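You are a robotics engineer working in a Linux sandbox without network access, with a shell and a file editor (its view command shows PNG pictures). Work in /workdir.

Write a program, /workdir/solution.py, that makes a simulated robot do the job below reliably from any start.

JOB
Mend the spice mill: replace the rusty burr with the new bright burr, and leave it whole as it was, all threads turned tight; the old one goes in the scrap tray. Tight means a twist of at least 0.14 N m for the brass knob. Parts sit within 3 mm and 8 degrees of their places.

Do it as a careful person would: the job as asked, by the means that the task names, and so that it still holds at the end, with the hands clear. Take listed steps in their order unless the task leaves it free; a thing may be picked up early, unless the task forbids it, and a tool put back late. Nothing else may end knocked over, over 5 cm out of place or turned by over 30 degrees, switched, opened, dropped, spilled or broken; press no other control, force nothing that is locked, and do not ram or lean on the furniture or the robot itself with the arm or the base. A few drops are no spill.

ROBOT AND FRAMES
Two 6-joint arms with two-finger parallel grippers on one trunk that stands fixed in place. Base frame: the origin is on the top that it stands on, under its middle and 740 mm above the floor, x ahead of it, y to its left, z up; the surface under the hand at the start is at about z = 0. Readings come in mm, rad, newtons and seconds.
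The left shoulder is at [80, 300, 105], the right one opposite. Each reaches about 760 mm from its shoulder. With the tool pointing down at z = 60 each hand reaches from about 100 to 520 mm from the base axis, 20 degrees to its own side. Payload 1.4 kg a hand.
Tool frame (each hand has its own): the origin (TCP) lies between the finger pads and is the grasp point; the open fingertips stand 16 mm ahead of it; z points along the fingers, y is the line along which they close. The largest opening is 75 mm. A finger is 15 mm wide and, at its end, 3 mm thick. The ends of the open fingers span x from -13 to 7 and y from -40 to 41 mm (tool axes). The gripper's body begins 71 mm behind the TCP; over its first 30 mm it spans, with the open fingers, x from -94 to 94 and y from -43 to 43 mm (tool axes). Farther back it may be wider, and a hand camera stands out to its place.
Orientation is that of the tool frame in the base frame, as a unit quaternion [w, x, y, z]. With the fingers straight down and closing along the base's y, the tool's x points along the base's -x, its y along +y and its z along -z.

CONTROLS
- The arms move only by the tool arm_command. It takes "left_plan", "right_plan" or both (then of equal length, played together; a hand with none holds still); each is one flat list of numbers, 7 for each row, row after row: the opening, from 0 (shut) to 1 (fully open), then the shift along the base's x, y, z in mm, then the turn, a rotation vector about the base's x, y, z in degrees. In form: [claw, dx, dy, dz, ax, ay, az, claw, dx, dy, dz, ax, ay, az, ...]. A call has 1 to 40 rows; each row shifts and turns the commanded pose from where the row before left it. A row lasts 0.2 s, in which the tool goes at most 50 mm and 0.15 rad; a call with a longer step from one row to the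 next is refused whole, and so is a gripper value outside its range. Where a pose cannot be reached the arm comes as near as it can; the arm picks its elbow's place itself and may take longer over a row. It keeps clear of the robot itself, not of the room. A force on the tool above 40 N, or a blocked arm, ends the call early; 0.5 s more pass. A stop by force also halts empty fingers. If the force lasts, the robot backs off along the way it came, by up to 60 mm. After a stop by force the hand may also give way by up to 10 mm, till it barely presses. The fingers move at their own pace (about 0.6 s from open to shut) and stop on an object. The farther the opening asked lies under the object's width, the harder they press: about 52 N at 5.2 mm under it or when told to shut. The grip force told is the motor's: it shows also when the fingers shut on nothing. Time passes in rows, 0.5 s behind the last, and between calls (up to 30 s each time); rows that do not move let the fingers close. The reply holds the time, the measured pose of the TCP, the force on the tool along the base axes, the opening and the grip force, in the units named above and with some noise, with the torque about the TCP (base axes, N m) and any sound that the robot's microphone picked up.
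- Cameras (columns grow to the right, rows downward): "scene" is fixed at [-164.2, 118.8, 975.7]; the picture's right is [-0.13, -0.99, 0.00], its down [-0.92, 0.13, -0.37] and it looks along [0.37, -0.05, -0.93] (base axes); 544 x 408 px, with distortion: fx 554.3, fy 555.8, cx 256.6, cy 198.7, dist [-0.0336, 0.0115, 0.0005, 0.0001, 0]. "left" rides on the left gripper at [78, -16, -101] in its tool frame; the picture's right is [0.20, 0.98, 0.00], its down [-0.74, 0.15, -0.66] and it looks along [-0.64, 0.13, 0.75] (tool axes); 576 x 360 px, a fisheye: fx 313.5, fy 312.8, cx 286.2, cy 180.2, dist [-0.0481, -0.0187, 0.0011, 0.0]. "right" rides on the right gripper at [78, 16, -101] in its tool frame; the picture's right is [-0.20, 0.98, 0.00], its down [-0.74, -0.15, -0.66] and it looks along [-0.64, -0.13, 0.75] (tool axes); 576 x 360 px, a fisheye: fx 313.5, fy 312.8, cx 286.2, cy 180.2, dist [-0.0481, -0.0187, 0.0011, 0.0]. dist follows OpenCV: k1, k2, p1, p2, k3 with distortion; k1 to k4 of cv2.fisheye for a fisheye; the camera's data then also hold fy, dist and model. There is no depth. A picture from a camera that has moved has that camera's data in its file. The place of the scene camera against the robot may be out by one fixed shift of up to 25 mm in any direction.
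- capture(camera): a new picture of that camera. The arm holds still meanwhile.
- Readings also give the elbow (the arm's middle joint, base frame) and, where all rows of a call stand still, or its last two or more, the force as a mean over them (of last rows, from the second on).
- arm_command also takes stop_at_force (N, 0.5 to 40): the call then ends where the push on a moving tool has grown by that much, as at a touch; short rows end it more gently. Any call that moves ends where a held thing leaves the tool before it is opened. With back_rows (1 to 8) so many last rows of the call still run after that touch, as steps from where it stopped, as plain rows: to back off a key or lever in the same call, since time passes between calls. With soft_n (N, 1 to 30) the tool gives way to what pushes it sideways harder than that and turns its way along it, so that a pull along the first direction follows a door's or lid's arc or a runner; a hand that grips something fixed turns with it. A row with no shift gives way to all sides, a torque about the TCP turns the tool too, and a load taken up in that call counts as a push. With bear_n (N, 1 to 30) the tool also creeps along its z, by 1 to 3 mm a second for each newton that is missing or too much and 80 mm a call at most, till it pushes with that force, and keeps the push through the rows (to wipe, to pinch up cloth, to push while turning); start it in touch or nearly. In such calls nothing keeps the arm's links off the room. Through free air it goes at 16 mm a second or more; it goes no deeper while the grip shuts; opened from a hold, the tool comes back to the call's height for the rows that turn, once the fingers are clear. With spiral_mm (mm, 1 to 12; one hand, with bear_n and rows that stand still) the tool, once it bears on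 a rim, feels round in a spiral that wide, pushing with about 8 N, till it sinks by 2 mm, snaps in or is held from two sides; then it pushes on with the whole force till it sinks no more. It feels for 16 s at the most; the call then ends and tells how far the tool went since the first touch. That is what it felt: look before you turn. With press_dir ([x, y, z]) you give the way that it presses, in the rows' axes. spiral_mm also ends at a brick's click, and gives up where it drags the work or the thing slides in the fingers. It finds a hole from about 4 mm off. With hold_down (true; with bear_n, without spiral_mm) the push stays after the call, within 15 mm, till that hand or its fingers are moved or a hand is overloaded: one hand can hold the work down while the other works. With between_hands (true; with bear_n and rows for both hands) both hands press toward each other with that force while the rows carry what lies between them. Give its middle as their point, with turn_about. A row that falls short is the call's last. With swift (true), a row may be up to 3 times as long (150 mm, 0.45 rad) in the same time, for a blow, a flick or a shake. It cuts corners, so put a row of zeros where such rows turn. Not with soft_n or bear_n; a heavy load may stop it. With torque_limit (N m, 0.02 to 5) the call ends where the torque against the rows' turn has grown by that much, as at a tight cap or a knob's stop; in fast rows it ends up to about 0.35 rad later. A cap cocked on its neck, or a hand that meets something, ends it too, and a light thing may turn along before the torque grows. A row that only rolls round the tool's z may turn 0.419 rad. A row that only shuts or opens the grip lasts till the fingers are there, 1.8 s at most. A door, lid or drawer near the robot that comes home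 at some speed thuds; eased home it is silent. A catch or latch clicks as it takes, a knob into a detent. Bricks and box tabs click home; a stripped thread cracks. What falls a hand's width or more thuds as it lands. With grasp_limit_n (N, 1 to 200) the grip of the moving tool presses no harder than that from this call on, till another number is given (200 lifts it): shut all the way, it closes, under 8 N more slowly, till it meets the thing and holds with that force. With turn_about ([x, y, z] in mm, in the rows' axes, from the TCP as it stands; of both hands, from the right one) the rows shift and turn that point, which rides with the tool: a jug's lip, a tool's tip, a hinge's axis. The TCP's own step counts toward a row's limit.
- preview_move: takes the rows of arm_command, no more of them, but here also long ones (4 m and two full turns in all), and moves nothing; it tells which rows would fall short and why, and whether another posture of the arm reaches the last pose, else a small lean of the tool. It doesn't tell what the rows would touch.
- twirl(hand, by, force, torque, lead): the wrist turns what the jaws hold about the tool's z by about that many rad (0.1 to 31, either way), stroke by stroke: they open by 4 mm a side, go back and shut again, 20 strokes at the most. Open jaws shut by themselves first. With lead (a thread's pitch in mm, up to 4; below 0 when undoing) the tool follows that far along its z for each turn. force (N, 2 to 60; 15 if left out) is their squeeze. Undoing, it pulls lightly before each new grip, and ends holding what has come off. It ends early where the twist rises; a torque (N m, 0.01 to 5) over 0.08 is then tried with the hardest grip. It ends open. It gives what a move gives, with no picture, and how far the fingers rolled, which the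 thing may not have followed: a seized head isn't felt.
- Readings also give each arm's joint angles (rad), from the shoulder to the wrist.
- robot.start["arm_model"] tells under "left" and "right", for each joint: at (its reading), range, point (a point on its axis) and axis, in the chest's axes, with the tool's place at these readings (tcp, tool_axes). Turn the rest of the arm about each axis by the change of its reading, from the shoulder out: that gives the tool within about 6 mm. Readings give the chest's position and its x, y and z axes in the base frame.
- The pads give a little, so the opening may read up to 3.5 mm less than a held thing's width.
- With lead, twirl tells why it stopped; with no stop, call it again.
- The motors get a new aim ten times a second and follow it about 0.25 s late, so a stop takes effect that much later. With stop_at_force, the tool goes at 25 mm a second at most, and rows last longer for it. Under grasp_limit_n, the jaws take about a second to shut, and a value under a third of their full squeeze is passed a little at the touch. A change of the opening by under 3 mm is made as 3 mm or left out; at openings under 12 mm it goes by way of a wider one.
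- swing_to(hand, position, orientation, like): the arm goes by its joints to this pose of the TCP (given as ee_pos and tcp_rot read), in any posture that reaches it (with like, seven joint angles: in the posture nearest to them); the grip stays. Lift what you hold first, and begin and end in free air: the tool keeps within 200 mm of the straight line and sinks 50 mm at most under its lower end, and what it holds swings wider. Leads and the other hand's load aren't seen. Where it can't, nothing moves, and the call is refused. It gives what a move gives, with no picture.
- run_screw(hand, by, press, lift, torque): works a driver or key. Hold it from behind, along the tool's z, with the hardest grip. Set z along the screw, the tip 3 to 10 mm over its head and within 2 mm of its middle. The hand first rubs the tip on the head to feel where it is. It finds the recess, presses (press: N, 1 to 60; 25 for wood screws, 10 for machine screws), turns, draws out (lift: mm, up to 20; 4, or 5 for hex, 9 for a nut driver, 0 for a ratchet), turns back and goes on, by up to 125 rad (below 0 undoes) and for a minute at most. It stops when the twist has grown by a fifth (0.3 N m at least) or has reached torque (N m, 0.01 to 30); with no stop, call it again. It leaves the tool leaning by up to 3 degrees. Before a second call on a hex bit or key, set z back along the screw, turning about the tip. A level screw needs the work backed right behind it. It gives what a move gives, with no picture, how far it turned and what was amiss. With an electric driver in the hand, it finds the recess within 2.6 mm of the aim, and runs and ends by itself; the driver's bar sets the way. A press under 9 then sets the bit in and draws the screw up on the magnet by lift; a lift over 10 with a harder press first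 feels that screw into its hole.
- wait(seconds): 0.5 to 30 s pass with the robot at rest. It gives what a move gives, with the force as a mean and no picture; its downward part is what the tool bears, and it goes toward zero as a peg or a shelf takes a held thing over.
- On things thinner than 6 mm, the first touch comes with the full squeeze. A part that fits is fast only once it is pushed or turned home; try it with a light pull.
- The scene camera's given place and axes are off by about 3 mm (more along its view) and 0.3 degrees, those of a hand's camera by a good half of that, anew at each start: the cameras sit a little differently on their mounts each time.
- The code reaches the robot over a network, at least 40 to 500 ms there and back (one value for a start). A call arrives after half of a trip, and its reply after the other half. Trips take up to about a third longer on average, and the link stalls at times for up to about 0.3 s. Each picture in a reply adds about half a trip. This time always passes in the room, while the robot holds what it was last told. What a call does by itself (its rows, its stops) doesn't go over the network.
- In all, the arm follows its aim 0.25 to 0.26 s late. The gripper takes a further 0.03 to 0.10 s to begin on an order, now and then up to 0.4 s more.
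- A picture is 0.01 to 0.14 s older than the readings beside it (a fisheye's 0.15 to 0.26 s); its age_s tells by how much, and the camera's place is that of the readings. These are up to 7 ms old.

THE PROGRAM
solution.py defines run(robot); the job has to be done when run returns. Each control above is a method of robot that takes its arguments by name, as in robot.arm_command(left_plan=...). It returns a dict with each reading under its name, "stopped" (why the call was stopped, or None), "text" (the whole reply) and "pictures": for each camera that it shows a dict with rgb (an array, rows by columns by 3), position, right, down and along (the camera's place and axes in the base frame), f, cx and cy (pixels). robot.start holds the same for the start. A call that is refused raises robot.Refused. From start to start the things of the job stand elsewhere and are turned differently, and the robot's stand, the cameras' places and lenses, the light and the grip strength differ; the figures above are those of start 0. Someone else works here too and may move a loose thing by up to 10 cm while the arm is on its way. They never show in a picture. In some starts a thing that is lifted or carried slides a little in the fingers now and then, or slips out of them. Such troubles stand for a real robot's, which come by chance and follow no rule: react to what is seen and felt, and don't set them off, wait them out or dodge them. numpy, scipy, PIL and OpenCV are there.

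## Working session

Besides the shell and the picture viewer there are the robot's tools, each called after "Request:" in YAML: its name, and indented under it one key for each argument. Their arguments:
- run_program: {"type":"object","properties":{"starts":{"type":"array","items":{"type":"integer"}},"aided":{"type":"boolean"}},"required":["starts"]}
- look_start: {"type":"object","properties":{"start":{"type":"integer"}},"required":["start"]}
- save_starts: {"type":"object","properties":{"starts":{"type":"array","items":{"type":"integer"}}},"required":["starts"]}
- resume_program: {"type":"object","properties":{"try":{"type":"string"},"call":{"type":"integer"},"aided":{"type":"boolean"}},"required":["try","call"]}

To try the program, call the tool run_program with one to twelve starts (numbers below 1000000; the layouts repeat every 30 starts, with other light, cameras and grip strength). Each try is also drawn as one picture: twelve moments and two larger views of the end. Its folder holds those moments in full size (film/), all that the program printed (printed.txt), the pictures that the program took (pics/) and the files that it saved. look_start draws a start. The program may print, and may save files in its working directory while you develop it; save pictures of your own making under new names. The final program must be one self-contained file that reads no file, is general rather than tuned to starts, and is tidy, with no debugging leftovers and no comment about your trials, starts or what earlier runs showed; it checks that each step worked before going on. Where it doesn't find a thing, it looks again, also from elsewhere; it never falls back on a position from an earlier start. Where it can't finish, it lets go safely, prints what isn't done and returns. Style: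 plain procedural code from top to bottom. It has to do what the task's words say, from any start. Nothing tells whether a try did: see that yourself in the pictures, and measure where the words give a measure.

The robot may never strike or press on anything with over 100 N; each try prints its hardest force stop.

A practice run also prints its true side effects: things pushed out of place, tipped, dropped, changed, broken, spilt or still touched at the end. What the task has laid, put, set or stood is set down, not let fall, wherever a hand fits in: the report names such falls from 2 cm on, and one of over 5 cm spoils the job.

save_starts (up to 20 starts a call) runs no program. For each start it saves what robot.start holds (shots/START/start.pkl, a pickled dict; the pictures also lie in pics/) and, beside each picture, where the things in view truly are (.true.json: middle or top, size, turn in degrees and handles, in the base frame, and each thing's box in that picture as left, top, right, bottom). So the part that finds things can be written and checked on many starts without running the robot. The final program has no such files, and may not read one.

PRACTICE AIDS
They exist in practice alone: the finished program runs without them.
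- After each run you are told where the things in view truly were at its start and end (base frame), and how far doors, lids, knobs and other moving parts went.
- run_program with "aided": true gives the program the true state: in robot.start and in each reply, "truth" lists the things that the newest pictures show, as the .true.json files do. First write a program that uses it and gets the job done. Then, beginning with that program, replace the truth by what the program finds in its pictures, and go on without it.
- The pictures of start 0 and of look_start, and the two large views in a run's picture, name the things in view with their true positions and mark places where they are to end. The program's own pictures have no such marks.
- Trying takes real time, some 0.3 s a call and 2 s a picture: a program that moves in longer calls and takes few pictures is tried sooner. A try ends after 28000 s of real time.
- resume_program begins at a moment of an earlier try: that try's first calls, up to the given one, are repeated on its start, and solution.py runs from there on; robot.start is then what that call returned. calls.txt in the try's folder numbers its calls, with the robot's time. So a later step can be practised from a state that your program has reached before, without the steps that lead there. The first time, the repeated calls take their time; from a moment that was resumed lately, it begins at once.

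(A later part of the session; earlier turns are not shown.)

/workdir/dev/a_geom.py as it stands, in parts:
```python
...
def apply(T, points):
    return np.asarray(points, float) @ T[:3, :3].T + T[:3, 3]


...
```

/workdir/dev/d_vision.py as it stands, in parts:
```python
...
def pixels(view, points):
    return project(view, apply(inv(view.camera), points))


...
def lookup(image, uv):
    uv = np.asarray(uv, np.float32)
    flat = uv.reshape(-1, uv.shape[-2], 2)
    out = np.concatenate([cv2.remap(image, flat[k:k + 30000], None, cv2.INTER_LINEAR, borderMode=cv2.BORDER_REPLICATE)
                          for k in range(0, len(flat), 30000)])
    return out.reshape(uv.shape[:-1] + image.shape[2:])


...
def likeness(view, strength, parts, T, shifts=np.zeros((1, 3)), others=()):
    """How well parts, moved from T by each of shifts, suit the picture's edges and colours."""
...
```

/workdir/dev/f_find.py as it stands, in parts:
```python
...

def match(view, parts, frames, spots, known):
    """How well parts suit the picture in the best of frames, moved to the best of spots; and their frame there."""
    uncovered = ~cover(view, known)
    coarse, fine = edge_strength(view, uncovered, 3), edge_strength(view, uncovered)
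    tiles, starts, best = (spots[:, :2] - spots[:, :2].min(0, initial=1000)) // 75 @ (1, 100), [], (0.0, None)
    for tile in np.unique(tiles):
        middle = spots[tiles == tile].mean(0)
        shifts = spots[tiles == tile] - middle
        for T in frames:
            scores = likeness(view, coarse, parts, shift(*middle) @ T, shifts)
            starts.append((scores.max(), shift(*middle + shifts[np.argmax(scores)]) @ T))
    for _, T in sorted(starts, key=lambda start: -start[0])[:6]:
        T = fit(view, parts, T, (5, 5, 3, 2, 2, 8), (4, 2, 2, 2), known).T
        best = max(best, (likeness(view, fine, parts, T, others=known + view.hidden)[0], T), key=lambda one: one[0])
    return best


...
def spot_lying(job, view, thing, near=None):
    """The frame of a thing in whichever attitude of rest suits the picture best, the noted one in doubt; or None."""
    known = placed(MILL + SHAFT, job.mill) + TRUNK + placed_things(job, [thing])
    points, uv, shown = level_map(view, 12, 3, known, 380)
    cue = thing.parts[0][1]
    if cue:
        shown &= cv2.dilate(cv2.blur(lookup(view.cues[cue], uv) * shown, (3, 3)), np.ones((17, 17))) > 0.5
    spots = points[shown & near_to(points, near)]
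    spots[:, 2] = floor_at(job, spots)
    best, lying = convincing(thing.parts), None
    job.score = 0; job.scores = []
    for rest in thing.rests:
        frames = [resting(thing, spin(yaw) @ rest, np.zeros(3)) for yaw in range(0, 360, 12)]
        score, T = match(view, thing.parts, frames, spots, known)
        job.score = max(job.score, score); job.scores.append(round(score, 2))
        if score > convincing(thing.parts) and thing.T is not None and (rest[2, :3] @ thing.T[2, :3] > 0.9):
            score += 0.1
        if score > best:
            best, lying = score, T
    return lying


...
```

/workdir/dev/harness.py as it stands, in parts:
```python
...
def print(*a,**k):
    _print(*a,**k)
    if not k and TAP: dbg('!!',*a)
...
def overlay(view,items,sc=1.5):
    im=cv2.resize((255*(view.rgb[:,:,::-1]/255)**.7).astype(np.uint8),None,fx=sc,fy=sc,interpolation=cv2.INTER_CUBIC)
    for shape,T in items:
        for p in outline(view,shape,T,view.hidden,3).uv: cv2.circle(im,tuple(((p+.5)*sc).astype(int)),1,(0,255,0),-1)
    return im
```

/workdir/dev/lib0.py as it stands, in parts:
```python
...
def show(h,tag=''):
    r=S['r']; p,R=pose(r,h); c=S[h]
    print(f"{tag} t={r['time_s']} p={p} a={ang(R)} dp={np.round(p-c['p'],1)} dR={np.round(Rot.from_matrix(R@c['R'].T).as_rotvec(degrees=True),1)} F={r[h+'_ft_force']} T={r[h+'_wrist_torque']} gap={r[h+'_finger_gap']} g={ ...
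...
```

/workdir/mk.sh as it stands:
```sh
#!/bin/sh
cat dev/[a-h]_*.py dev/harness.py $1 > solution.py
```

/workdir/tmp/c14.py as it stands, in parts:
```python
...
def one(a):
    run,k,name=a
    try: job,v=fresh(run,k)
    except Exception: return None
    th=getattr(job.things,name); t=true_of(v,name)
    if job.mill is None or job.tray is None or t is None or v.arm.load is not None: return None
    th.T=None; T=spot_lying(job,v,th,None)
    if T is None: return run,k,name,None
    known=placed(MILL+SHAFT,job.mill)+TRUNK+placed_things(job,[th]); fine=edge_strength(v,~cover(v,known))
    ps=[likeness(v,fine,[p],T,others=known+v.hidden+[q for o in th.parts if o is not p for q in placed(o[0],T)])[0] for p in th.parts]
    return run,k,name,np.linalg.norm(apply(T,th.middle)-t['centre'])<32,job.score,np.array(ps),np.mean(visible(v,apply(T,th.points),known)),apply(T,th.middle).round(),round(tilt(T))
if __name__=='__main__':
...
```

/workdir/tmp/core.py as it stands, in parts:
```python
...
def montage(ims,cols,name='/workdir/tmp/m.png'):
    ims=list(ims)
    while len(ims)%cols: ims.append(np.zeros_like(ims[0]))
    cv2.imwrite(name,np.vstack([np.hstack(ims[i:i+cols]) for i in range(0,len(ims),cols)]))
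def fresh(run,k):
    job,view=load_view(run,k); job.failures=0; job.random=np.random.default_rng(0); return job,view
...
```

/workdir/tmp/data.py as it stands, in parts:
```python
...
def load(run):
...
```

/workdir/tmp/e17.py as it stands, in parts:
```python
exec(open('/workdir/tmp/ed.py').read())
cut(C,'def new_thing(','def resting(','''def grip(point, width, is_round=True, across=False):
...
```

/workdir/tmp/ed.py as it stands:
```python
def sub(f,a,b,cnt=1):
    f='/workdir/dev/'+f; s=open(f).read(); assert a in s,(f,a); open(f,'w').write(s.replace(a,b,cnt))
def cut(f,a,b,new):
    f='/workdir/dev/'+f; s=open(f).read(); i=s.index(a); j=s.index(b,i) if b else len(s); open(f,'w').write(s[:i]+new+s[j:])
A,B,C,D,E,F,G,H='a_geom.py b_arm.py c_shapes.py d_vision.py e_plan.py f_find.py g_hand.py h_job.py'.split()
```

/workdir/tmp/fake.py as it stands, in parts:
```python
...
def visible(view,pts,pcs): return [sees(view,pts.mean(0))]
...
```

```bash
cd /workdir && cat > tmp/c15.py <<'E'
exec(open('/workdir/tmp/core.py').read())
R=pickle.load(open('tmp/c14.pkl','rb')); ims=[]
for r in [r for r in R if r[3] is not None and r[2] in('knob','bright')]:
    job,v=fresh(r[0],r[1]); P=r[7]+np.array([(x,y,z) for x in(-5,0,5) for y in(-5,0,5) for z in (-3,3)]); P=P[visible(v,P,[])]
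    if not len(P): continue
    uv=pixels(v,P)[:,None]; print(r[2],r[3],'y %.2f r %.2f l %.2f'%tuple(np.median(lookup(c,uv)) for c in(v.yellow,v.red,v.light)),end=' | ')
    if not r[3]:
        u=pixels(v,r[7]).astype(int); im=cv2.copyMakeBorder(overlay(v,[],1),60,60,60,60,0); ims.append(cv2.resize(im[u[1]:u[1]+120,u[0]:u[0]+120],(180,180)))
montage(ims,7)
E
python3 tmp/c15.py
```

```text
knob True y 0.49 r 0.13 l -0.84 | knob True y 0.08 r 0.13 l -1.21 | knob True y 0.90 r 0.29 l -1.36 | knob True y 0.76 r 0.24 l -0.59 | bright True y -0.03 r -0.02 l 0.26 | bright False y 0.17 r 0.48 l -0.81 | knob False y 0.80 r 0.26 l -0.71 | knob True y 0.78 r 0.25 l -0.79 | knob True y 0.86 r 0.27 l -1.08 | knob True y 0.56 r 0.19 l 0.13 | bright False y 0.16 r 0.48 l -0.74 | knob False y 0.26 r 0.27 l -2.07 | knob False y 0.36 r 0.32 l -1.90 | knob True y 0.43 r 0.08 l 0.30 | bright False y 0.30 r 0.67 l -1.83 | bright True y 0.01 r 0.02 l -0.03 | knob True y 0.88 r 0.26 l -0.88 | knob True y 0.85 r 0.28 l -0.85 | knob False y 0.86 r 0.22 l -1.10 | knob False y 0.51 r 0.34 l -1.76 | knob True y 0.79 r 0.21 l -0.50 | bright True y 0.04 r 0.01 l -0.38 | knob True y 0.82 r 0.23 l -0.76 | knob False y 0.79 r 0.25 l -1.48 | knob False y 0.50 r 0.23 l -0.64 | knob True y 0.82 r 0.22 l -0.57 | bright True y 0.02 r 0.01 l -0.12 | knob True y 0.68 r 0.23 l -0.49 | knob True y 0.93 r 0.28 l -1.31 | bright True y -0.02 r 0.03 l -0.09 | bright True y 0.03 r 0.02 l -0.26 | bright True y 0.03 r 0.01 l -0.01 | knob False y 0.71 r 0.33 l -1.71 | knob True y 0.83 r 0.28 l -1.27 | bright False y 0.20 r 0.49 l -0.88 | bright True y -0.06 r -0.04 l 0.17 | knob False y 0.78 r 0.27 l -1.36 | knob True y 0.66 r 0.21 l -0.46 | bright True y -0.08 r -0.04 l 0.34 | knob True y 0.93 r 0.27 l -1.33 | knob True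 y 0.89 r 0.23 l -0.59 | knob True y 0.91 r 0.23 l -0.74 | bright False y 0.24 r 0.58 l -1.57 | 
```

View /workdir/tmp/m.png

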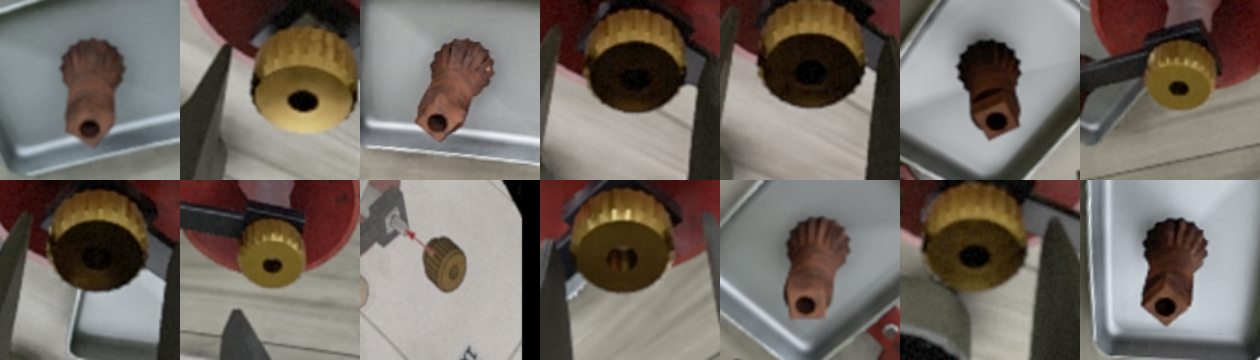

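```bash
cd /workdir && python3 - <<'E'
exec(open('tmp/ed.py').read())
sub(F,'''def match(view, parts, frames, spots, known):
    """How well parts suit the picture in the best of frames, moved to the best of spots; and their frame there."""
''','''def match(view, parts, frames, spots, known, whole=False):
    """How well parts suit the picture in the best of frames, moved to the best of spots; and their frame there.

    With whole, each of the parts has to show.
    """
''')
sub(F,'''        best = max(best, (likeness(view, fine, parts, T, others=known + view.hidden)[0], T), key=lambda one: one[0])
''','''        if not whole or all(likeness(view, fine, [part], T, others=known + view.hidden)[0] > 0.35 for part in parts):
            best = max(best, (likeness(view, fine, parts, T, others=known + view.hidden)[0], T), key=lambda one: one[0])
''')
sub(F,'''        shown &= cv2.dilate(cv2.blur(lookup(view.cues[cue], uv) * shown, (3, 3)), np.ones((17, 17))) > 0.5
''','''        shown &= cv2.dilate(cv2.blur(lookup(view.cues[cue], uv) * shown, (3, 3)), np.ones((17, 17))) > 0.5
''')
sub(F,'''        score, T = match(view, thing.parts, frames, spots, known)
''','''        score, T = match(view, thing.parts, frames, spots, known, whole=thing.T is None)
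        if T is not None and cue is None and np.median(lookup(view.red, pixels(view, apply(T, thing.points))[None])) > 0.25:
            continue
''')
E
sed -i 's/^    return run,k,name,np.linalg/    return run,k,name,np.linalg/' tmp/c14.py; OMP_NUM_THREADS=1 timeout 570 python3 tmp/c14.py 8 crank 2>&1 | tail;  OMP_NUM_THREADS=1 timeout 300 python3 tmp/c14.py 4 bright 2>&1 | tail; ./mk.sh
```

```text
crank 134 none 114
 true 18 score [0.54 0.72 0.78 0.84] worst part [0.44 0.51 0.53 0.6 ] vis [0.22 0.73 1.   1.  ]
  false 031_start31 44 0.63 [0.54 0.53] 0.89 [540. -78.  11.] 94
  false 031_start33 44 0.49 [0.41 0.43] 0.9 [339. -15.  21.] 1
bright 70 none 53
 true 9 score [0.62 0.63 0.65 0.68] worst part [0.62 0.63 0.65 0.68] vis [0.95 0.99 1.   1.  ]
  false 029_start24 14 0.61 [0.61] 0.88 [279. -30.  20.] 97
  false 031_start27 38 0.62 [0.62] 0.92 [152. -66.  17.] 97
  false 031_start27 49 0.62 [0.62] 0.93 [185.  -4.  13.] 101
  false 031_start28 33 0.6 [0.6] 0.36 [453. -59.  12.] 96
  false 031_start32 34 0.65 [0.65] 0.67 [284. -24.  13.] 97
  false 031_start32 24 0.63 [0.63] 0.94 [282. -25.  14.] 98
  false 031_start34 36 0.6 [0.6] 0.69 [559. 261.  14.] 96
  false 037_start38 44 0.66 [0.66] 0.98 [219. -57.  16.] 95
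```

Request:
run_program:
  starts: [68,128,158,119,65,62]
  aided: true

```text
start 68: the program ran to its end; ended at 1262 s after 775 calls; force stops 0; side effects: none; picture: runs/038_start68/film.png
truly, at the start (base frame, mm): bright burr middle [34.0, 164.0, 36.0], turned -96.0 degrees; mill crank middle [185.0, 45.0, 123.0], turned -90.0 degrees; brass knob middle [185.0, 80.0, 124.0], turned -90.0 degrees; rusty burr middle [185.0, 80.0, 78.0], turned -90.0 degrees; scrap tray top [190.0, -120.0, 4.0], turned -90.0 degrees; mill leaflet middle [532.0, 197.0, 133.0], turned -85.0 degrees; scrap tray middle [190.0, -120.0, 13.0], turned -90.0 degrees
truly, at the end (base frame, mm): bright burr middle [185.0, 80.0, 78.0], turned -92.0 degrees; mill crank middle [184.0, 45.0, 123.0], turned -92.0 degrees; brass knob middle [185.0, 80.0, 124.0], turned -74.0 degrees; rusty burr middle [192.0, -118.0, 40.0], turned -39.0 degrees; scrap tray top [190.0, -120.0, 4.0], turned -90.0 degrees; scrap tray middle [190.0, -120.0, 13.0], turned -90.0 degrees; mill leaflet middle [532.0, 197.0, 133.0], turned -85.0 degrees
The mill is mended.

start 128: the program ran to its end; ended at 1024 s after 553 calls; force stops 0; side effects: none; picture: runs/038_start128/film.png
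truly, at the start (base frame, mm): bright burr middle [34.0, 164.0, 36.0], turned -96.0 degrees; mill crank middle [185.0, 45.0, 123.0], turned -90.0 degrees; brass knob middle [185.0, 80.0, 124.0], turned -90.0 degrees; rusty burr middle [185.0, 80.0, 78.0], turned -90.0 degrees; scrap tray top [190.0, -120.0, 4.0], turned -90.0 degrees; mill leaflet middle [532.0, 197.0, 133.0], turned -85.0 degrees; scrap tray middle [190.0, -120.0, 13.0], turned -90.0 degrees
truly, at the end (base frame, mm): bright burr middle [185.0, 80.0, 78.0], turned -88.0 degrees; mill crank middle [187.0, 45.0, 123.0], turned -89.0 degrees; brass knob middle [185.0, 80.0, 124.0], turned -67.0 degrees; rusty burr middle [189.0, -122.0, 40.0], turned -43.0 degrees; scrap tray top [190.0, -120.0, 4.0], turned -90.0 degrees; scrap tray middle [190.0, -120.0, 13.0], turned -90.0 degrees; mill leaflet middle [532.0, 197.0, 133.0], turned -85.0 degrees
The mill is mended.

start 158: the program ran to its end; ended at 1033 s after 682 calls; force stops 0; side effects: none; picture: runs/038_start158/film.png
truly, at the start (base frame, mm): bright burr middle [34.0, 164.0, 36.0], turned -96.0 degrees; mill crank middle [185.0, 45.0, 123.0], turned -90.0 degrees; brass knob middle [185.0, 80.0, 124.0], turned -90.0 degrees; rusty burr middle [185.0, 80.0, 78.0], turned -90.0 degrees; scrap tray top [190.0, -120.0, 4.0], turned -90.0 degrees; mill leaflet middle [532.0, 197.0, 133.0], turned -85.0 degrees; scrap tray middle [190.0, -120.0, 13.0], turned -90.0 degrees
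truly, at the end (base frame, mm): bright burr middle [185.0, 80.0, 78.0], turned -89.0 degrees; mill crank middle [186.0, 45.0, 123.0], turned -90.0 degrees; brass knob middle [185.0, 80.0, 124.0], turned -101.0 degrees; rusty burr middle [191.0, -121.0, 40.0], turned -44.0 degrees; scrap tray top [190.0, -120.0, 4.0], turned -90.0 degrees; scrap tray middle [190.0, -120.0, 13.0], turned -90.0 degrees; mill leaflet middle [532.0, 197.0, 133.0], turned -85.0 degrees
The mill is mended.

start 119: the program ran to its end; ended at 917 s after 371 calls; force stops 0; side effects: none; picture: runs/038_start119/film.png
truly, at the start (base frame, mm): bright burr middle [44.0, 130.0, 36.0], turned 74.0 degrees; mill crank middle [235.0, -5.0, 123.0], turned -90.0 degrees; brass knob middle [235.0, 30.0, 124.0], turned -90.0 degrees; rusty burr middle [235.0, 30.0, 78.0], turned -90.0 degrees; scrap tray top [240.0, -170.0, 4.0], turned -90.0 degrees; mill leaflet middle [565.0, 156.0, 133.0], turned -76.0 degrees; scrap tray middle [240.0, -170.0, 13.0], turned -90.0 degrees
truly, at the end (base frame, mm): bright burr middle [235.0, 30.0, 78.0], turned -179.0 degrees; mill crank middle [236.0, -5.0, 123.0], turned -89.0 degrees; brass knob middle [235.0, 30.0, 124.0], turned -59.0 degrees; rusty burr middle [243.0, -173.0, 40.0], turned -32.0 degrees; scrap tray top [240.0, -170.0, 4.0], turned -90.0 degrees; scrap tray middle [240.0, -170.0, 13.0], turned -90.0 degrees; mill leaflet middle [565.0, 156.0, 133.0], turned -76.0 degrees
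The mill is mended.

start 65: the program ran to its end; ended at 965 s after 345 calls; force stops 0; side effects: none; picture: runs/038_start65/film.png
truly, at the start (base frame, mm): bright burr middle [77.0, 105.0, 36.0], turned -23.0 degrees; mill crank middle [235.0, 95.0, 123.0], turned -90.0 degrees; brass knob middle [235.0, 130.0, 124.0], turned -90.0 degrees; rusty burr middle [235.0, 130.0, 78.0], turned -90.0 degrees; scrap tray top [267.0, 6.0, 4.0], turned 174.0 degrees; mill leaflet middle [603.0, 150.0, 133.0], turned -95.0 degrees; scrap tray middle [267.0, 6.0, 13.0], turned 174.0 degrees
truly, at the end (base frame, mm): bright burr middle [235.0, 130.0, 78.0], turned -1.0 degrees; mill crank middle [235.0, 95.0, 123.0], turned -91.0 degrees; brass knob middle [235.0, 130.0, 124.0], turned -74.0 degrees; rusty burr middle [265.0, 11.0, 40.0], turned -157.0 degrees; scrap tray top [267.0, 6.0, 4.0], turned 174.0 degrees; scrap tray middle [267.0, 6.0, 13.0], turned 174.0 degrees; grooved post middle [260.0, -780.0, 76.0], turned -90.0 degrees
The mill is mended.

start 62: the program ran to its end; ended at 989 s after 390 calls; force stops 0; side effects: none; picture: runs/038_start62/film.png
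truly, at the start (base frame, mm): bright burr middle [112.0, 4.0, 36.0], turned 27.0 degrees; mill crank middle [235.0, -5.0, 123.0], turned -90.0 degrees; brass knob middle [235.0, 30.0, 124.0], turned -90.0 degrees; rusty burr middle [235.0, 30.0, 78.0], turned -90.0 degrees; scrap tray top [255.0, -110.0, 4.0], turned -92.0 degrees; mill leaflet middle [571.0, 170.0, 133.0], turned -97.0 degrees; scrap tray middle [255.0, -110.0, 13.0], turned -92.0 degrees
truly, at the end (base frame, mm): bright burr middle [235.0, 30.0, 78.0], turned -3.0 degrees; mill crank middle [234.0, -5.0, 123.0], turned -93.0 degrees; rusty burr middle [253.0, -112.0, 40.0], turned -31.0 degrees; scrap tray top [255.0, -110.0, 4.0], turned -92.0 degrees; scrap tray middle [255.0, -110.0, 13.0], turned -92.0 degrees; mill leaflet middle [571.0, 170.0, 133.0], turned -97.0 degrees
fit_burr: the bright burr slipped out of the fingers
The mill is mended.
```

```bash
cd /workdir && for r in 031_start39 038_start62; do sed -n '/== fit_burr/,/== fit_crank/p' runs/$r/dbg.txt | grep -E "spot_|slipped|choose|in_hand" | cut -c1-150; done;  sed -n '/== fit_burr/,/== fit_crank/p' runs/038_start68/dbg.txt | grep -E "choose|in_hand|take" | cut -c1-150
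```

```text
#167 choose_grasp(bright burr ( ) (18 12 24 30) <lambda> None) = left c7.1 [150 210  48] [-135.   18.] TRUE [160.0, 204.0, 36.0] y173.0 t0
  #170 spot_bore(view28 [149.83 210.    35.75]) = <150.0 207.2 -1.2 y-2.2 t0.7> 
 #177 thread_burr TROUBLE the bright burr slipped out of the fingers
!! fit_burr: the bright burr slipped out of the fingers
 #182 spot_lying(view29 bright burr None) = <180.3 185.4 16.5 y136.3 t97.4> TRUE [217.0, 156.0, 13.0] y-116.0 t96 score 0.65 [0.44 0.65]
 #184 spot_lying(view30 bright burr [199.59 169.46   0.  ]) = <182.1 186.1 17.0 y128.2 t95.2> TRUE [217.0, 156.0, 13.0] y-116.0 t96 score 0.65 [0.48 0
 #184 choose_grasp(bright burr ( ) (44 38 32 -34) rights) = right c7.0 [227 144  17] [136.9  44. ] TRUE [217.0, 156.0, 13.0] y-116.0 t96
   #188 spot_lying(view31 bright burr [208.12 161.77  14.  ]) = None TRUE [217.0, 156.0, 13.0] y-116.0 t96 score 0.58 [0.27 0.58]
 #191 spot_lying(view32 bright burr None) = <178.6 185.8 16.3 y135.8 t96.6> TRUE [217.0, 156.0, 13.0] y-116.0 t96 score 0.69 [0.41 0.69]
 #193 spot_lying(view33 bright burr [197.87 169.84   0.  ]) = <179.1 183.1 16.9 y138.3 t97.3> TRUE [217.0, 156.0, 13.0] y-116.0 t96 score 0.68 [0.32 0
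 #193 choose_grasp(bright burr ( ) (44 38 32 -34) rights) = right c7.2 [219 150  17] [140.4  44. ] TRUE [217.0, 156.0, 13.0] y-116.0 t96
   #197 spot_lying(view34 bright burr [206.38 160.45  14.  ]) = None TRUE [217.0, 156.0, 13.0] y-116.0 t96 score 0.57 [0.23 0.57]
 #200 spot_lying(view35 bright burr None) = <180.0 183.0 16.6 y138.5 t95.8> TRUE [217.0, 156.0, 13.0] y-116.0 t96 score 0.70 [0.46 0.7 ]
 #202 spot_lying(view36 bright burr [199.25 166.85   0.  ]) = <177.0 184.7 16.9 y137.4 t97.4> TRUE [217.0, 156.0, 13.0] y-116.0 t96 score 0.66 [0.41 0
 #202 choose_grasp(bright burr ( ) (44 38 32 -34) rights) = left c7.2 [223 147  17] [-39.9 -28. ] TRUE [217.0, 156.0, 13.0] y-116.0 t96
   #205 spot_lying(view37 bright burr [204.15 161.95  14.  ]) = <177.2 184.9 19.2 y150.9 t96.5> TRUE [217.0, 156.0, 13.0] y-116.0 t96 score 0.71 [0.38
  #214 in_hand_look(left view38) = fit<3.0 -0.0 -56.3 y0.6 t3.6> s0.64 n255 
 #224 spot_bore(view40 None) = <56.4 99.4 -1.8 y75.9 t0.5> 
 #226 spot_bore(view41 [56.61 99.33  0.  ]) = <58.4 98.7 -1.7 y-13.1 t0.7> 
#226 choose_grasp(bright burr ( ) (18 12 24 30) <lambda> None) = left c1.7 [59 98 48] [-135.   24.] TRUE [64.0, 97.0, 36.0] y168.0 t0
 #232 spot_bore(view43 None) = <57.0 99.3 -1.5 y74.8 t0.7> 
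 #234 spot_bore(view44 [56.73 99.28  0.  ]) = <57.8 98.3 -1.2 y78.6 t0.6> 
#234 choose_grasp(bright burr ( ) (18 12 24 30) <lambda> None) = left c2.1 [58 98 57] [-45.  18.] TRUE [64.0, 97.0, 36.0] y168.0 t0
  #237 spot_bore(view45 [57.54 97.95 35.75]) = <57.6 95.9 0.8 y80.5 t0.2> 
 #246 in_hand_look(left view46) = fit<-2.5 -0.1 -56.7 y125.1 t0.1> s0.64 n284 
#262 spot_on_shaft(bright burr (view47 view48)) = <180.1 32.7 45.0 y-2.0 t0.0> TRUE [185.0, 30.0, 78.0] y179.0 t0 score 0.84 
#177 choose_grasp(bright burr ( ) (18 12 24 30) <lambda> None) = left c1.9 [109   2  57] [-90.  18.] TRUE [112.0, 4.0, 36.0] y27.0 t0
  #180 spot_bore(view28 [109.33   1.91  35.75]) = <108.0 4.0 -0.1 y27.6 t0.3> 
!! fit_burr: the bright burr slipped out of the fingers
 #196 spot_bore(view29 None) = <109.2 9.0 -1.2 y10.9 t0.3> 
 #198 spot_bore(view30 [109.09   9.08   0.  ]) = <107.1 7.2 -0.3 y9.6 t0.4> 
#199 choose_grasp(bright burr ( ) (18 12 24 30) <lambda> None) = left c2.5 [107   7  57] [-90.  18.] TRUE [111.0, 7.0, 36.0] y13.0 t0
  #202 spot_bore(view31 [107.31   7.06  35.75]) = <107.6 7.3 -0.2 y10.8 t0.5> 
 #213 in_hand_look(left view32) = fit<-0.6 0.2 -55.9 y103.1 t0.4> s0.68 n309 
 #221 in_hand_look(left view33) = fit<0.0 0.2 -57.0 y103.2 t0.2> s0.67 n309 
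#236 spot_on_shaft(bright burr (view34 view35)) = <232.9 28.0 44.0 y-3.7 t0.0> TRUE [235.0, 29.0, 78.0] y0.0 t0 score 0.83 
#225 choose_grasp(bright burr ( ) (18 12 24 30) <lambda> None) = None TRUE [34.0, 164.0, 36.0] y-96.0 t0
 #316 choose_grasp(bright burr ( ) (0 15 -15 30) <lambda>) = None TRUE [34.0, 164.0, 36.0] y-96.0 t0
 #331 choose_grasp(bright burr (  ) (0 15 -15 30) <lambda>) = left c2.9 [ 51 163  78] [-60. -15.] TRUE [34.0, 164.0, 36.0] y-96.0 t0
 #331 t488 > take(bright burr left c2.9 [ 51 163  78] [-60. -15.])
 #335 < take = False TRUE [34.0, 164.0, 36.0] y-96.0 t0
#392 choose_grasp(bright burr ( ) (18 12 24 30) <lambda> None) = None TRUE [34.0, 164.0, 36.0] y-96.0 t0
 #486 choose_grasp(bright burr ( ) (0 15 -15 30) <lambda>) = None TRUE [34.0, 164.0, 36.0] y-96.0 t0
 #586 choose_grasp(bright burr (  ) (0 15 -15 30) <lambda>) = left c5.1 [ 50 164  75] [180. -30.] TRUE [34.0, 164.0, 36.0] y-96.0 t0
 #586 t582 > take(bright burr left c5.1 [ 50 164  75] [180. -30.])
 #596 < take = True TRUE [34.0, 164.0, 36.0] y-96.0 t0
  #599 in_hand_look(left view30) = fit<0.9 0.1 -75.4 y-96.0 t0.3> s0.58 n272 
#609 choose_grasp(bright burr ( ) (18 12 24 30) <lambda> None) = left c1.6 [ 62 122  51] [-45.  18.] TRUE [50.0, 127.0, 36.0] y-100.0 t0
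#609 t754 > take(bright burr left c1.6 [ 62 122  51] [-45.  18.])
#617 < take = True TRUE [50.0, 129.0, 36.0] y-109.0 t0
 #620 in_hand_look(left view33) = fit<-2.6 -0.2 -46.6 y115.9 t0.2> s0.63 n287 
```

```bash
cd /workdir && ls && wc -l dev/*.py && ls runs | tail -20 && cat mk.sh
```

```text
dbg.txt
dev
dev_bak1
dev_old
mk.sh
pics
runs
shots
solution.py
start0
tmp
    81 dev/a_geom.py
   238 dev/b_arm.py
   135 dev/c_shapes.py
   266 dev/d_vision.py
   295 dev/e_plan.py
    17 dev/ex1.py
    24 dev/ex10.py
    22 dev/ex11.py
    16 dev/ex12.py
    26 dev/ex13.py
    37 dev/ex14.py
    23 dev/ex15.py
     9 dev/ex16.py
    12 dev/ex17.py
    25 dev/ex2.py
    16 dev/ex3.py
    23 dev/ex4.py
    21 dev/ex5.py
    15 dev/ex6.py
    26 dev/ex7.py
    60 dev/ex8.py
    24 dev/ex9.py
   461 dev/f_find.py
   232 dev/g_hand.py
   427 dev/h_job.py
    98 dev/harness.py
    35 dev/lib0.py
    79 dev/vis0.py
  2743 total
031_start39
031_start42
031_start48
032_start38
033_start38
033_start59
033_start68
033_start89
034_start38
035_start38
036_start38
037_start38
037_start68
037_start98
038_start119
038_start128
038_start158
038_start62
038_start65
038_start68
#!/bin/sh
cat dev/[a-h]_*.py dev/harness.py $1 > solution.py
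```

```bash
cd /workdir && cat dev/h_job.py
```

```text
# ---------------------------------------------------------------- the knob and its thread

PITCH, STROKE, THREAD_START = 1.25, 100.0, 122.0
KNOB_GRIP = 21.5
KNOB_IN_HAND = inv(tool_pose((0, 0, KNOB_GRIP), 0))
OFFSETS = [(0, 0), (0, 0), (-2, 0), (2, 0), (0, 2.2), (0, -2.2), (-3.8, 0), (3.8, 0)]


def turning(job, in_hand, z, first, last, pitch=0.0):
    """Tool frames that turn a thing about the mill's axis from yaw first to yaw last."""
    yaws = np.linspace(first, last, int(abs(last - first) / 7.5) + 2)[1:]
    return [on_mill(job, z + pitch * (yaw - first) / 360, yaw) @ inv(in_hand) for yaw in yaws]


def hand_yaw(job, arm):
    ahead = facing(arm, job.mill[:3, 3])
    return ahead + wrap(heading(-pose(arm)[:3, 0]) - ahead)


def aside(G, offset):
    """The tool frame G, shifted level by offset: (ahead, left) as the hand's camera looks."""
    return shift(*apply(spin(heading(np.cross(G[:3, 1], UP))), (*offset, 0))) @ G


def take_aim(job, arm):
    """One picture from above the mill tells both how the load sits in the fingers and where the mill is."""
    view = look(arm)
    in_hand_look(arm, view)
    sight_mill(job, view)


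def regrip(job, arm, yaw, force):
    """Turns the open fingers round the knob to yaw and shuts them on it."""
    knob = job.things.knob
    if abs(hand_yaw(job, arm) - yaw) > 20:
        follow(arm, trace(arm, turning(job, KNOB_IN_HAND, knob.T[2, 3], hand_yaw(job, arm), yaw)))
    move(arm, on_mill(job, knob.T[2, 3], yaw) @ inv(KNOB_IN_HAND), within=1.5, stride=10)
    close_on(arm, knob, 30, force)


def reach_knob(job, arm, yaw):
    knob = job.things.knob
    set_opening(arm, 44)
    go(job, arm, on_mill(job, knob.T[2, 3] + 32, yaw) @ inv(KNOB_IN_HAND), give=20)
    sight_mill(job, look(arm))
    move(arm, on_mill(job, knob.T[2, 3] + 6, yaw) @ inv(KNOB_IN_HAND), stride=10, give=12)
    sight_knob(job, arm)


def sight_knob(job, arm):
    """Corrects the hand's place by a close picture of the knob on the shaft."""
    knob, view = job.things.knob, look(arm)
    found = fit(view, knob.parts, slide(view, knob.parts, knob.T, 16, view.hidden)[0], (3, 3, 3, 1, 1, 1), (8, 6, 4, 2, 2))
    if found.support < 0.55:
        lose(knob)
        raise Trouble("the knob is not seen on the shaft")
    arm.trim = arm.trim + apply(knob.T, (0, 0, 14)) - apply(found.T, (0, 0, 14))


def comes_up(job, arm):
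    """Pulls at the knob; tells whether it comes along."""
    start = pose(arm)
    for rise, least in ((13, 3), (19, 11)):
        if arm.gap > 22:
            push(arm, [(shift(z=rise) @ start, 2.5 * UP, 5)])
        if arm.gap <= 22:
            lose(job.things.knob)
            raise Trouble("the knob slipped out of the fingers")
        if pose(arm)[2, 3] - start[2, 3] < least:
            relax(arm)
            return False
    return True


def unscrew_knob(job):
    knob, arm = job.things.knob, nearest_arm(job)
    ahead = facing(arm, job.mill[:3, 3])
    if knob.mounted:
        reach_knob(job, arm, ahead - STROKE)
        for _ in range(20):
            regrip(job, arm, ahead - STROKE, 200)
            z = knob.T[2, 3]
            push(arm, [(T, 1.0 * UP, 1) for T in turning(job, KNOB_IN_HAND, z, ahead - STROKE, ahead + STROKE, PITCH)])
            knob.T = on_mill(job, min(z + PITCH * STROKE / 180, THREAD_START))
            if comes_up(job, arm):
                knob.T, knob.mounted = pose(arm) @ KNOB_IN_HAND, False
                take_hold(arm, knob, knob.grips[0])
                break
            set_opening(arm, 44)
        else:
            raise Trouble("the knob does not come off")
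    if holder(job, knob):
        park(job, holder(job, knob))


def start_thread(job, arm):
    """Sets the held knob on the shaft and turns it till the thread holds it."""
    knob, ahead = arm.load, facing(arm, job.mill[:3, 3])
    first, last = ahead + STROKE, ahead - STROKE
    for offset in OFFSETS:
        go(job, arm, on_mill(job, 145, first) @ inv(KNOB_IN_HAND), give=20)
        take_aim(job, arm)
        if knob.in_hand[2, 2] > -0.99:
            break
        level = frame(KNOB_IN_HAND[:3, :3], knob.in_hand[:3, 3])
        above = on_mill(job, SHAFT_TIP + 5, first) @ inv(level)
        beside = aside(above, offset) @ inv(above)
        move(arm, beside @ above, within=0.8)
        touch = shift(z=-5.5) @ beside @ above
        push(arm, [(touch, -3 * UP, 5), (touch, -3 * UP, 2)])
        push(arm, [(beside @ T, -3 * UP, 1) for T in turning(job, level, foot(arm)[2, 3], first, last, PITCH)])
        relax(arm)
        if not comes_up(job, arm):
            knob.T, knob.mounted, arm.load = on_mill(job, THREAD_START - 0.7), True, None
            set_opening(arm, 44)
            return sight_knob(job, arm)
        follow(arm, trace(arm, turning(job, level, SHAFT_TIP + 12, last, first), give=20))
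    park(job, arm)
    raise Trouble("the knob does not catch its thread")


def tighten(job, arm):
    """Turns the knob on in small steps; tells whether the twist has grown to well above what is asked."""
    regrip(job, arm, facing(arm, job.mill[:3, 3]) + 60, 200)
    twists = []
    while len(twists) < 24 and not (len(twists) > 2 and min(twists[-2:]) > 0.42):
        send(arm, [[0, 0, 0, 0, 0, 0, -1.25]] * 2 + still(arm, 2))
        twists.append(arm.twist)
    set_opening(arm, 44)
    return len(twists) < 24 or max(twists) > 0.5


def fit_knob(job):
    knob, arm = job.things.knob, nearest_arm(job)
    ahead = facing(arm, job.mill[:3, 3])
    if knob.mounted and knob.T[2, 3] > THREAD_START - 2:
        unscrew_knob(job)
    if knob.mounted:
        reach_knob(job, arm, ahead + STROKE)
    else:
        fetch(job, knob, (0,), lambda *_: True, [arm])
        lift(arm, 25)
        if not seated(job.things.crank):
            park(job, arm)
            return [fit_crank, fit_knob]
        start_thread(job, arm)
    for _ in range(24):
        regrip(job, arm, ahead + STROKE, 10)
        z = knob.T[2, 3]
        frames = turning(job, KNOB_IN_HAND, z, ahead + STROKE, ahead - STROKE, PITCH)
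        stopped = push(arm, [(T, 0 * UP, 1) for T in frames], torque_limit=0.15)
        relax(arm)
        set_opening(arm, 44)
        knob.T = on_mill(job, max(z - PITCH * (ahead + STROKE - hand_yaw(job, arm)) / 360, KNOB_SEAT))
        if (stopped and z < KNOB_SEAT + 3 or z <= KNOB_SEAT) and tighten(job, arm):
            knob.T, job.tight = on_mill(job, KNOB_SEAT), True
            return move(arm, backed(pose(arm)), stride=12, give=40)
    raise Trouble("the knob does not get tight")


# ---------------------------------------------------------------- crank and burrs

def by_the_eye(job, yaw):
    """The test for a grasp by which the crank, pointing along yaw, can be moved along the shaft."""
    return lambda arm, in_hand: (np.linalg.norm(in_hand[:3, 3]) < 30
                                 and can_lift(job, arm, in_hand, yaw, CRANK_SEAT, SHAFT_TIP + 16))


def take_off_crank(job):
    crank = job.things.crank
    if crank.mounted:
        find_on_shaft(job, crank)
        if not crank.mounted:
            raise Trouble("the crank is not seen on the mill")
        arm = fetch(job, crank, (0, 10, 20, 30), by_the_eye(job, heading(crank.T[:3, 0])))
        lift(arm, max(SHAFT_TIP + 14 - foot(arm)[2, 3], 25))
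        park(job, arm)


def scrapped(job):
    rusty = job.things.rusty
    return rusty.T is not None and floor_at(job, apply(rusty.T, rusty.middle)) > 0


def scrap_rusty_burr(job):
    rusty = job.things.rusty

    def place(arm, in_hand):
        spots = [(abs(x) / 20, apply(job.tray, (x, 0, TRAY_FLOOR))) for x in (0, -18, 18)]
        return place_for(job, arm, rusty, in_hand, spots, [tilt(rest) for rest in rusty.rests])

    def serves(arm, in_hand):
        free = not rusty.mounted or can_lift(job, arm, in_hand, heading(rusty.T[:3, 0]), BURR_SEAT, SHAFT_TIP + 18)
        return free and place(arm, in_hand) is not None

    if scrapped(job) and (job.laid or job.failures > 3):
        return
    job.laid = False
    find_tray(job)
    arm = fetch(job, rusty, (20, 15, 25, 30, 35) if upright(rusty) else (0, 15, 30), serves, lying=True)
    lift(arm, SHAFT_TIP + 16 - foot(arm)[2, 3] if rusty.mounted else 25)
    T = place(arm, rusty.in_hand)
    if T is None:
        raise Trouble("the hand cannot get to the tray")
    set_down(job, arm, T)
    job.laid = True
    if not scrapped(job):
        raise Trouble("the rusty burr is not seen in the tray")


def thread_burr(job, arm, yaw):
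    """Brings the held burr over the tip of the shaft; gives the tool's frame for the burr's seat."""
    burr = arm.load
    for offset in OFFSETS:
        hover = on_mill(job, SHAFT_TIP + 20, yaw) @ inv(burr.in_hand) @ shift(24, 0, -10)
        if offset is OFFSETS[0]:
            go(job, arm, hover, give=15)
        else:
            move(arm, hover, give=15)
        take_aim(job, arm)
        tip = aside(on_mill(job, SHAFT_TIP, yaw) @ inv(burr.in_hand), offset)
        move(arm, shift(z=14) @ tip, within=3)
        move(arm, shift(z=6) @ tip, within=0.7)
        push(arm, [(shift(z=-4) @ tip, -1 * UP, 5), (shift(z=-7) @ tip, -2 * UP, 3)])
        if foot(arm)[2, 3] < SHAFT_TIP - 6:
            burr.mounted = True
            return shift(z=BURR_SEAT - SHAFT_TIP) @ tip
        move(arm, shift(z=12) @ tip)
    raise Trouble("the bright burr does not go onto the shaft")


def seat_burr(arm, G):
    """Slides the burr down the shaft to the tool's frame G, and stirs it where it catches on the way."""
    push(arm, [(shift(z=14) @ G, -1 * UP, int(abs(pose(arm)[2, 3] - G[2, 3]) / 7) + 1), (G, -1 * UP, 7)])
    for radius in (2, 4, 6):
        height = pose(arm)[2, 3] - G[2, 3]
        if height > 4:
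            circle = [shift(radius * np.cos(a), radius * np.sin(a), height - 2) @ G for a in np.arange(14) * np.pi / 6]
            push(arm, [(T, -1.5 * UP, 1) for T in circle] + [(G, -1 * UP, 5)])
    push(arm, [(G, -3 * UP, 3)])
    relax(arm)


def fit_burr(job):
    burr = job.things.bright

    def yaws(arm, in_hand):
        return [yaw for yaw in job.crank_yaw + np.arange(0, 360, 90) if can_lift(job, arm, in_hand, yaw, BURR_SEAT, SHAFT_TIP + 20)]

    if seated(burr):
        return
    arm = fetch(job, burr, (18, 12, 24, 30, 36), lambda arm, in_hand: yaws(arm, in_hand) and in_hand[2, 2] < -0.7)
    if burr.mounted:
        G = on_mill(job, BURR_SEAT, heading(burr.T[:3, 0])) @ inv(burr.in_hand)
    else:
        lift(arm, 25)
        yaw = min(yaws(arm, burr.in_hand) or [job.crank_yaw],
                  key=lambda yaw: awkwardness(arm, on_mill(job, 0, yaw) @ inv(burr.in_hand)))
        G = thread_burr(job, arm, yaw)
    seat_burr(arm, G)
    let_go(arm)
    find_on_shaft(job, burr)
    if not seated(burr):
        raise Trouble("the bright burr is not seen in its seat")


def fit_crank(job):
    """Dips one corner of the crank's eye beside the burr's square, draws it against the square and levels it."""
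    crank, burr = job.things.crank, job.things.bright
    if seated(crank):
        return
    take_off_crank(job)
    square_at = job.crank_yaw + wrap(heading(burr.T[:3, 0]) - job.crank_yaw, 90)
    arm = fetch(job, crank, (0, 10, 20, 30), by_the_eye(job, square_at))
    lift(arm, 25)
    sx, sy = np.where(apply(inv(on_mill(job, 0, square_at)), arm.points[0])[:2] > 0, 1, -1)

    def at(z, yaw, out=0.0, dip=0.0):
        return on_mill(job, z, yaw) @ frame(rot(np.radians([-sy * dip, sx * dip, 0])), (sx * out, sy * out, 0)) @ inv(crank.in_hand)

    for yaw in square_at + np.array([0, 0, 3, -3, 6, -6]):
        go(job, arm, at(SHAFT_TIP + 22, yaw), give=15)
        take_aim(job, arm)
        move(arm, at(SHAFT_TIP + 7, yaw, 0.5, 8), within=1.2, give=12)
        push(arm, [(at(119, yaw, 0.5, 8), -1 * UP, 5)])
        if foot(arm)[2, 3] < SHAFT_TIP - 3:
            inward = spin(yaw)[:3, :3] @ unit(np.array([-sx, -sy, 0]))
            push(arm, [(at(118, yaw, 3.5, 8), -1.5 * inward, 4), (at(113.5, yaw, 3.5, 8), -1.5 * inward - 3 * UP, 4),
                       (at(113.5, yaw, 2.5, 8), -4 * UP, 2), (at(112, yaw, -1.2, 8), 5 * inward - 4 * UP, 8),
                       (at(107, yaw, -1, 4), 3 * inward - 5 * UP, 6), (at(CRANK_SEAT, yaw), -6 * UP, 6)])
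            if foot(arm)[2, 3] < CRANK_SEAT + 4:
                break
        push(arm, [(at(SHAFT_TIP + 10, yaw), 0 * UP, 6)])
    else:
        park(job, arm)
        find_on_shaft(job, burr)
        raise Trouble("the crank does not go onto the burr's square")
    z, crank.mounted = foot(arm)[2, 3], True
    push(arm, [(T, -3 * UP, 2) for T in turning(job, crank.in_hand, z, yaw, job.crank_yaw)])
    relax(arm)
    let_go(arm)
    find_on_shaft(job, crank)
    if not seated(crank):
        raise Trouble("the crank is not seen in its seat")


def turn_crank(job, turn):
    """Takes the handle between the open fingers and leads the crank round by turn degrees."""
    crank, arm = job.things.crank, nearest_arm(job)
    first = heading(crank.T[:3, 0])
    forks = [inv(tool_pose((70, 0, 36), yaw)) for yaw in (0, 180)]
    fork = min(forks, key=lambda in_hand: awkwardness(arm, on_mill(job, 0, first + turn / 2) @ inv(in_hand)))
    set_opening(arm, 45)
    go(job, arm, backed(crank.T @ inv(fork)), give=25)
    move(arm, crank.T @ inv(fork), within=2.5, stride=10, give=15)
    set_opening(arm, 25)
    push(arm, [(T, 0 * UP, 2) for T in turning(job, fork, CRANK_SEAT, first, first + turn)])
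    set_opening(arm, 45)
    move(arm, backed(pose(arm)), stride=12, give=30)


# ---------------------------------------------------------------- the job

def new_job(robot):
    return SimpleNamespace(robot=robot, arms=[new_arm(robot, side) for side in ("left", "right")], things=new_things(),
                           mill=None, tray=None, crank_yaw=None, tight=False, laid=False, sightings=[], unknown=[],
                           background=[leaning([(NEAR_SIDE, -900), (NEAR_SIDE, 900)])], failures=0, random=np.random.default_rng(0))


def wake_up(job):
    for arm in job.arms:
        wake(arm)


def survey(job):
    views = find_mill(job) + study_mill(job)
    find_tray(job, views)
    map_background(job, views)
    find(job, job.things.bright, views)


def inspect_mill(job):
    """Checks that crank and knob sit as they did, and turns the crank back if it has been turned."""
    crank, knob = job.things.crank, job.things.knob
    for _ in range(6):
        views = find_on_shaft(job, crank)
        T = spot_on_shaft(job, knob, views[-2:])
        if not crank.mounted or T is None:
            raise Trouble("crank and knob are not seen on the mill")
        if T[2, 3] > KNOB_SEAT + 3.5:
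            knob.T, job.tight = T, False
            return [unscrew_knob, fit_crank, fit_knob, inspect_mill]
        turn = wrap(job.crank_yaw - heading(crank.T[:3, 0]))
        if abs(turn) < 5:
            return []
        turn_crank(job, np.clip(turn, -60, 60))
    raise Trouble("the crank does not point as it did")


def inspect_tray(job):
    find_tray(job)
    lose(job.things.rusty)
    find(job, job.things.rusty)
    return [] if scrapped(job) else [scrap_rusty_burr, inspect_tray]


def put_in_order(job):
    """After a mishap: both hands are empty and at rest."""
    for arm in job.arms:
        if not arm.resting:
            relax(arm)
            if arm.load is None:
                set_opening(arm, np.clip(arm.gap, 50, FULL_GAP))
            else:
                if arm.load.mounted:
                    lift(arm, SHAFT_TIP + 16 - foot(arm)[2, 3])
                park(job, arm)
            rest(job, arm)


def gather(job):
    """Finds the parts that have been lost, and takes out what has fallen into the mill."""
    for _ in range(8):
        for thing in lost(job):
            find(job, thing)
        fallen = [thing for thing in vars(job.things).values() if in_mill(thing)]
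        if not fallen:
            return
        rearrange(job, max(fallen, key=lambda thing: thing.T[2, 3]))
    raise Trouble(f"the {fallen[0].name} cannot be taken out of the mill")


def attempt(job, step):
    """Does a step, trying again after mishaps; gives the steps that it calls for next, or None if it cannot be done."""
    for job.failures in range(8):
        try:
            if job.failures:
                put_in_order(job)
            if step not in (wake_up, survey, withdraw):
                gather(job)
            return step(job) or []
        except (Trouble, job.robot.Refused) as trouble:
            print(f"{step.__name__}: {trouble}")
    return None


def withdraw(job):
    for arm in job.arms:
        if arm.load:
            park(job, arm)
        if not arm.resting:
            rest(job, arm)


def run(robot):
    job = new_job(robot)
    steps = [wake_up, survey, unscrew_knob, take_off_crank, scrap_rusty_burr, fit_burr, fit_crank, fit_knob,
             inspect_mill, inspect_tray]
    for _ in range(20):
        more = attempt(job, steps[0]) if steps else None
        if more is None:
            break
        steps = more + steps[1:]
    attempt(job, withdraw)
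    print("Not done: " + ", ".join(step.__name__ for step in steps) if steps else "The mill is mended.")
```

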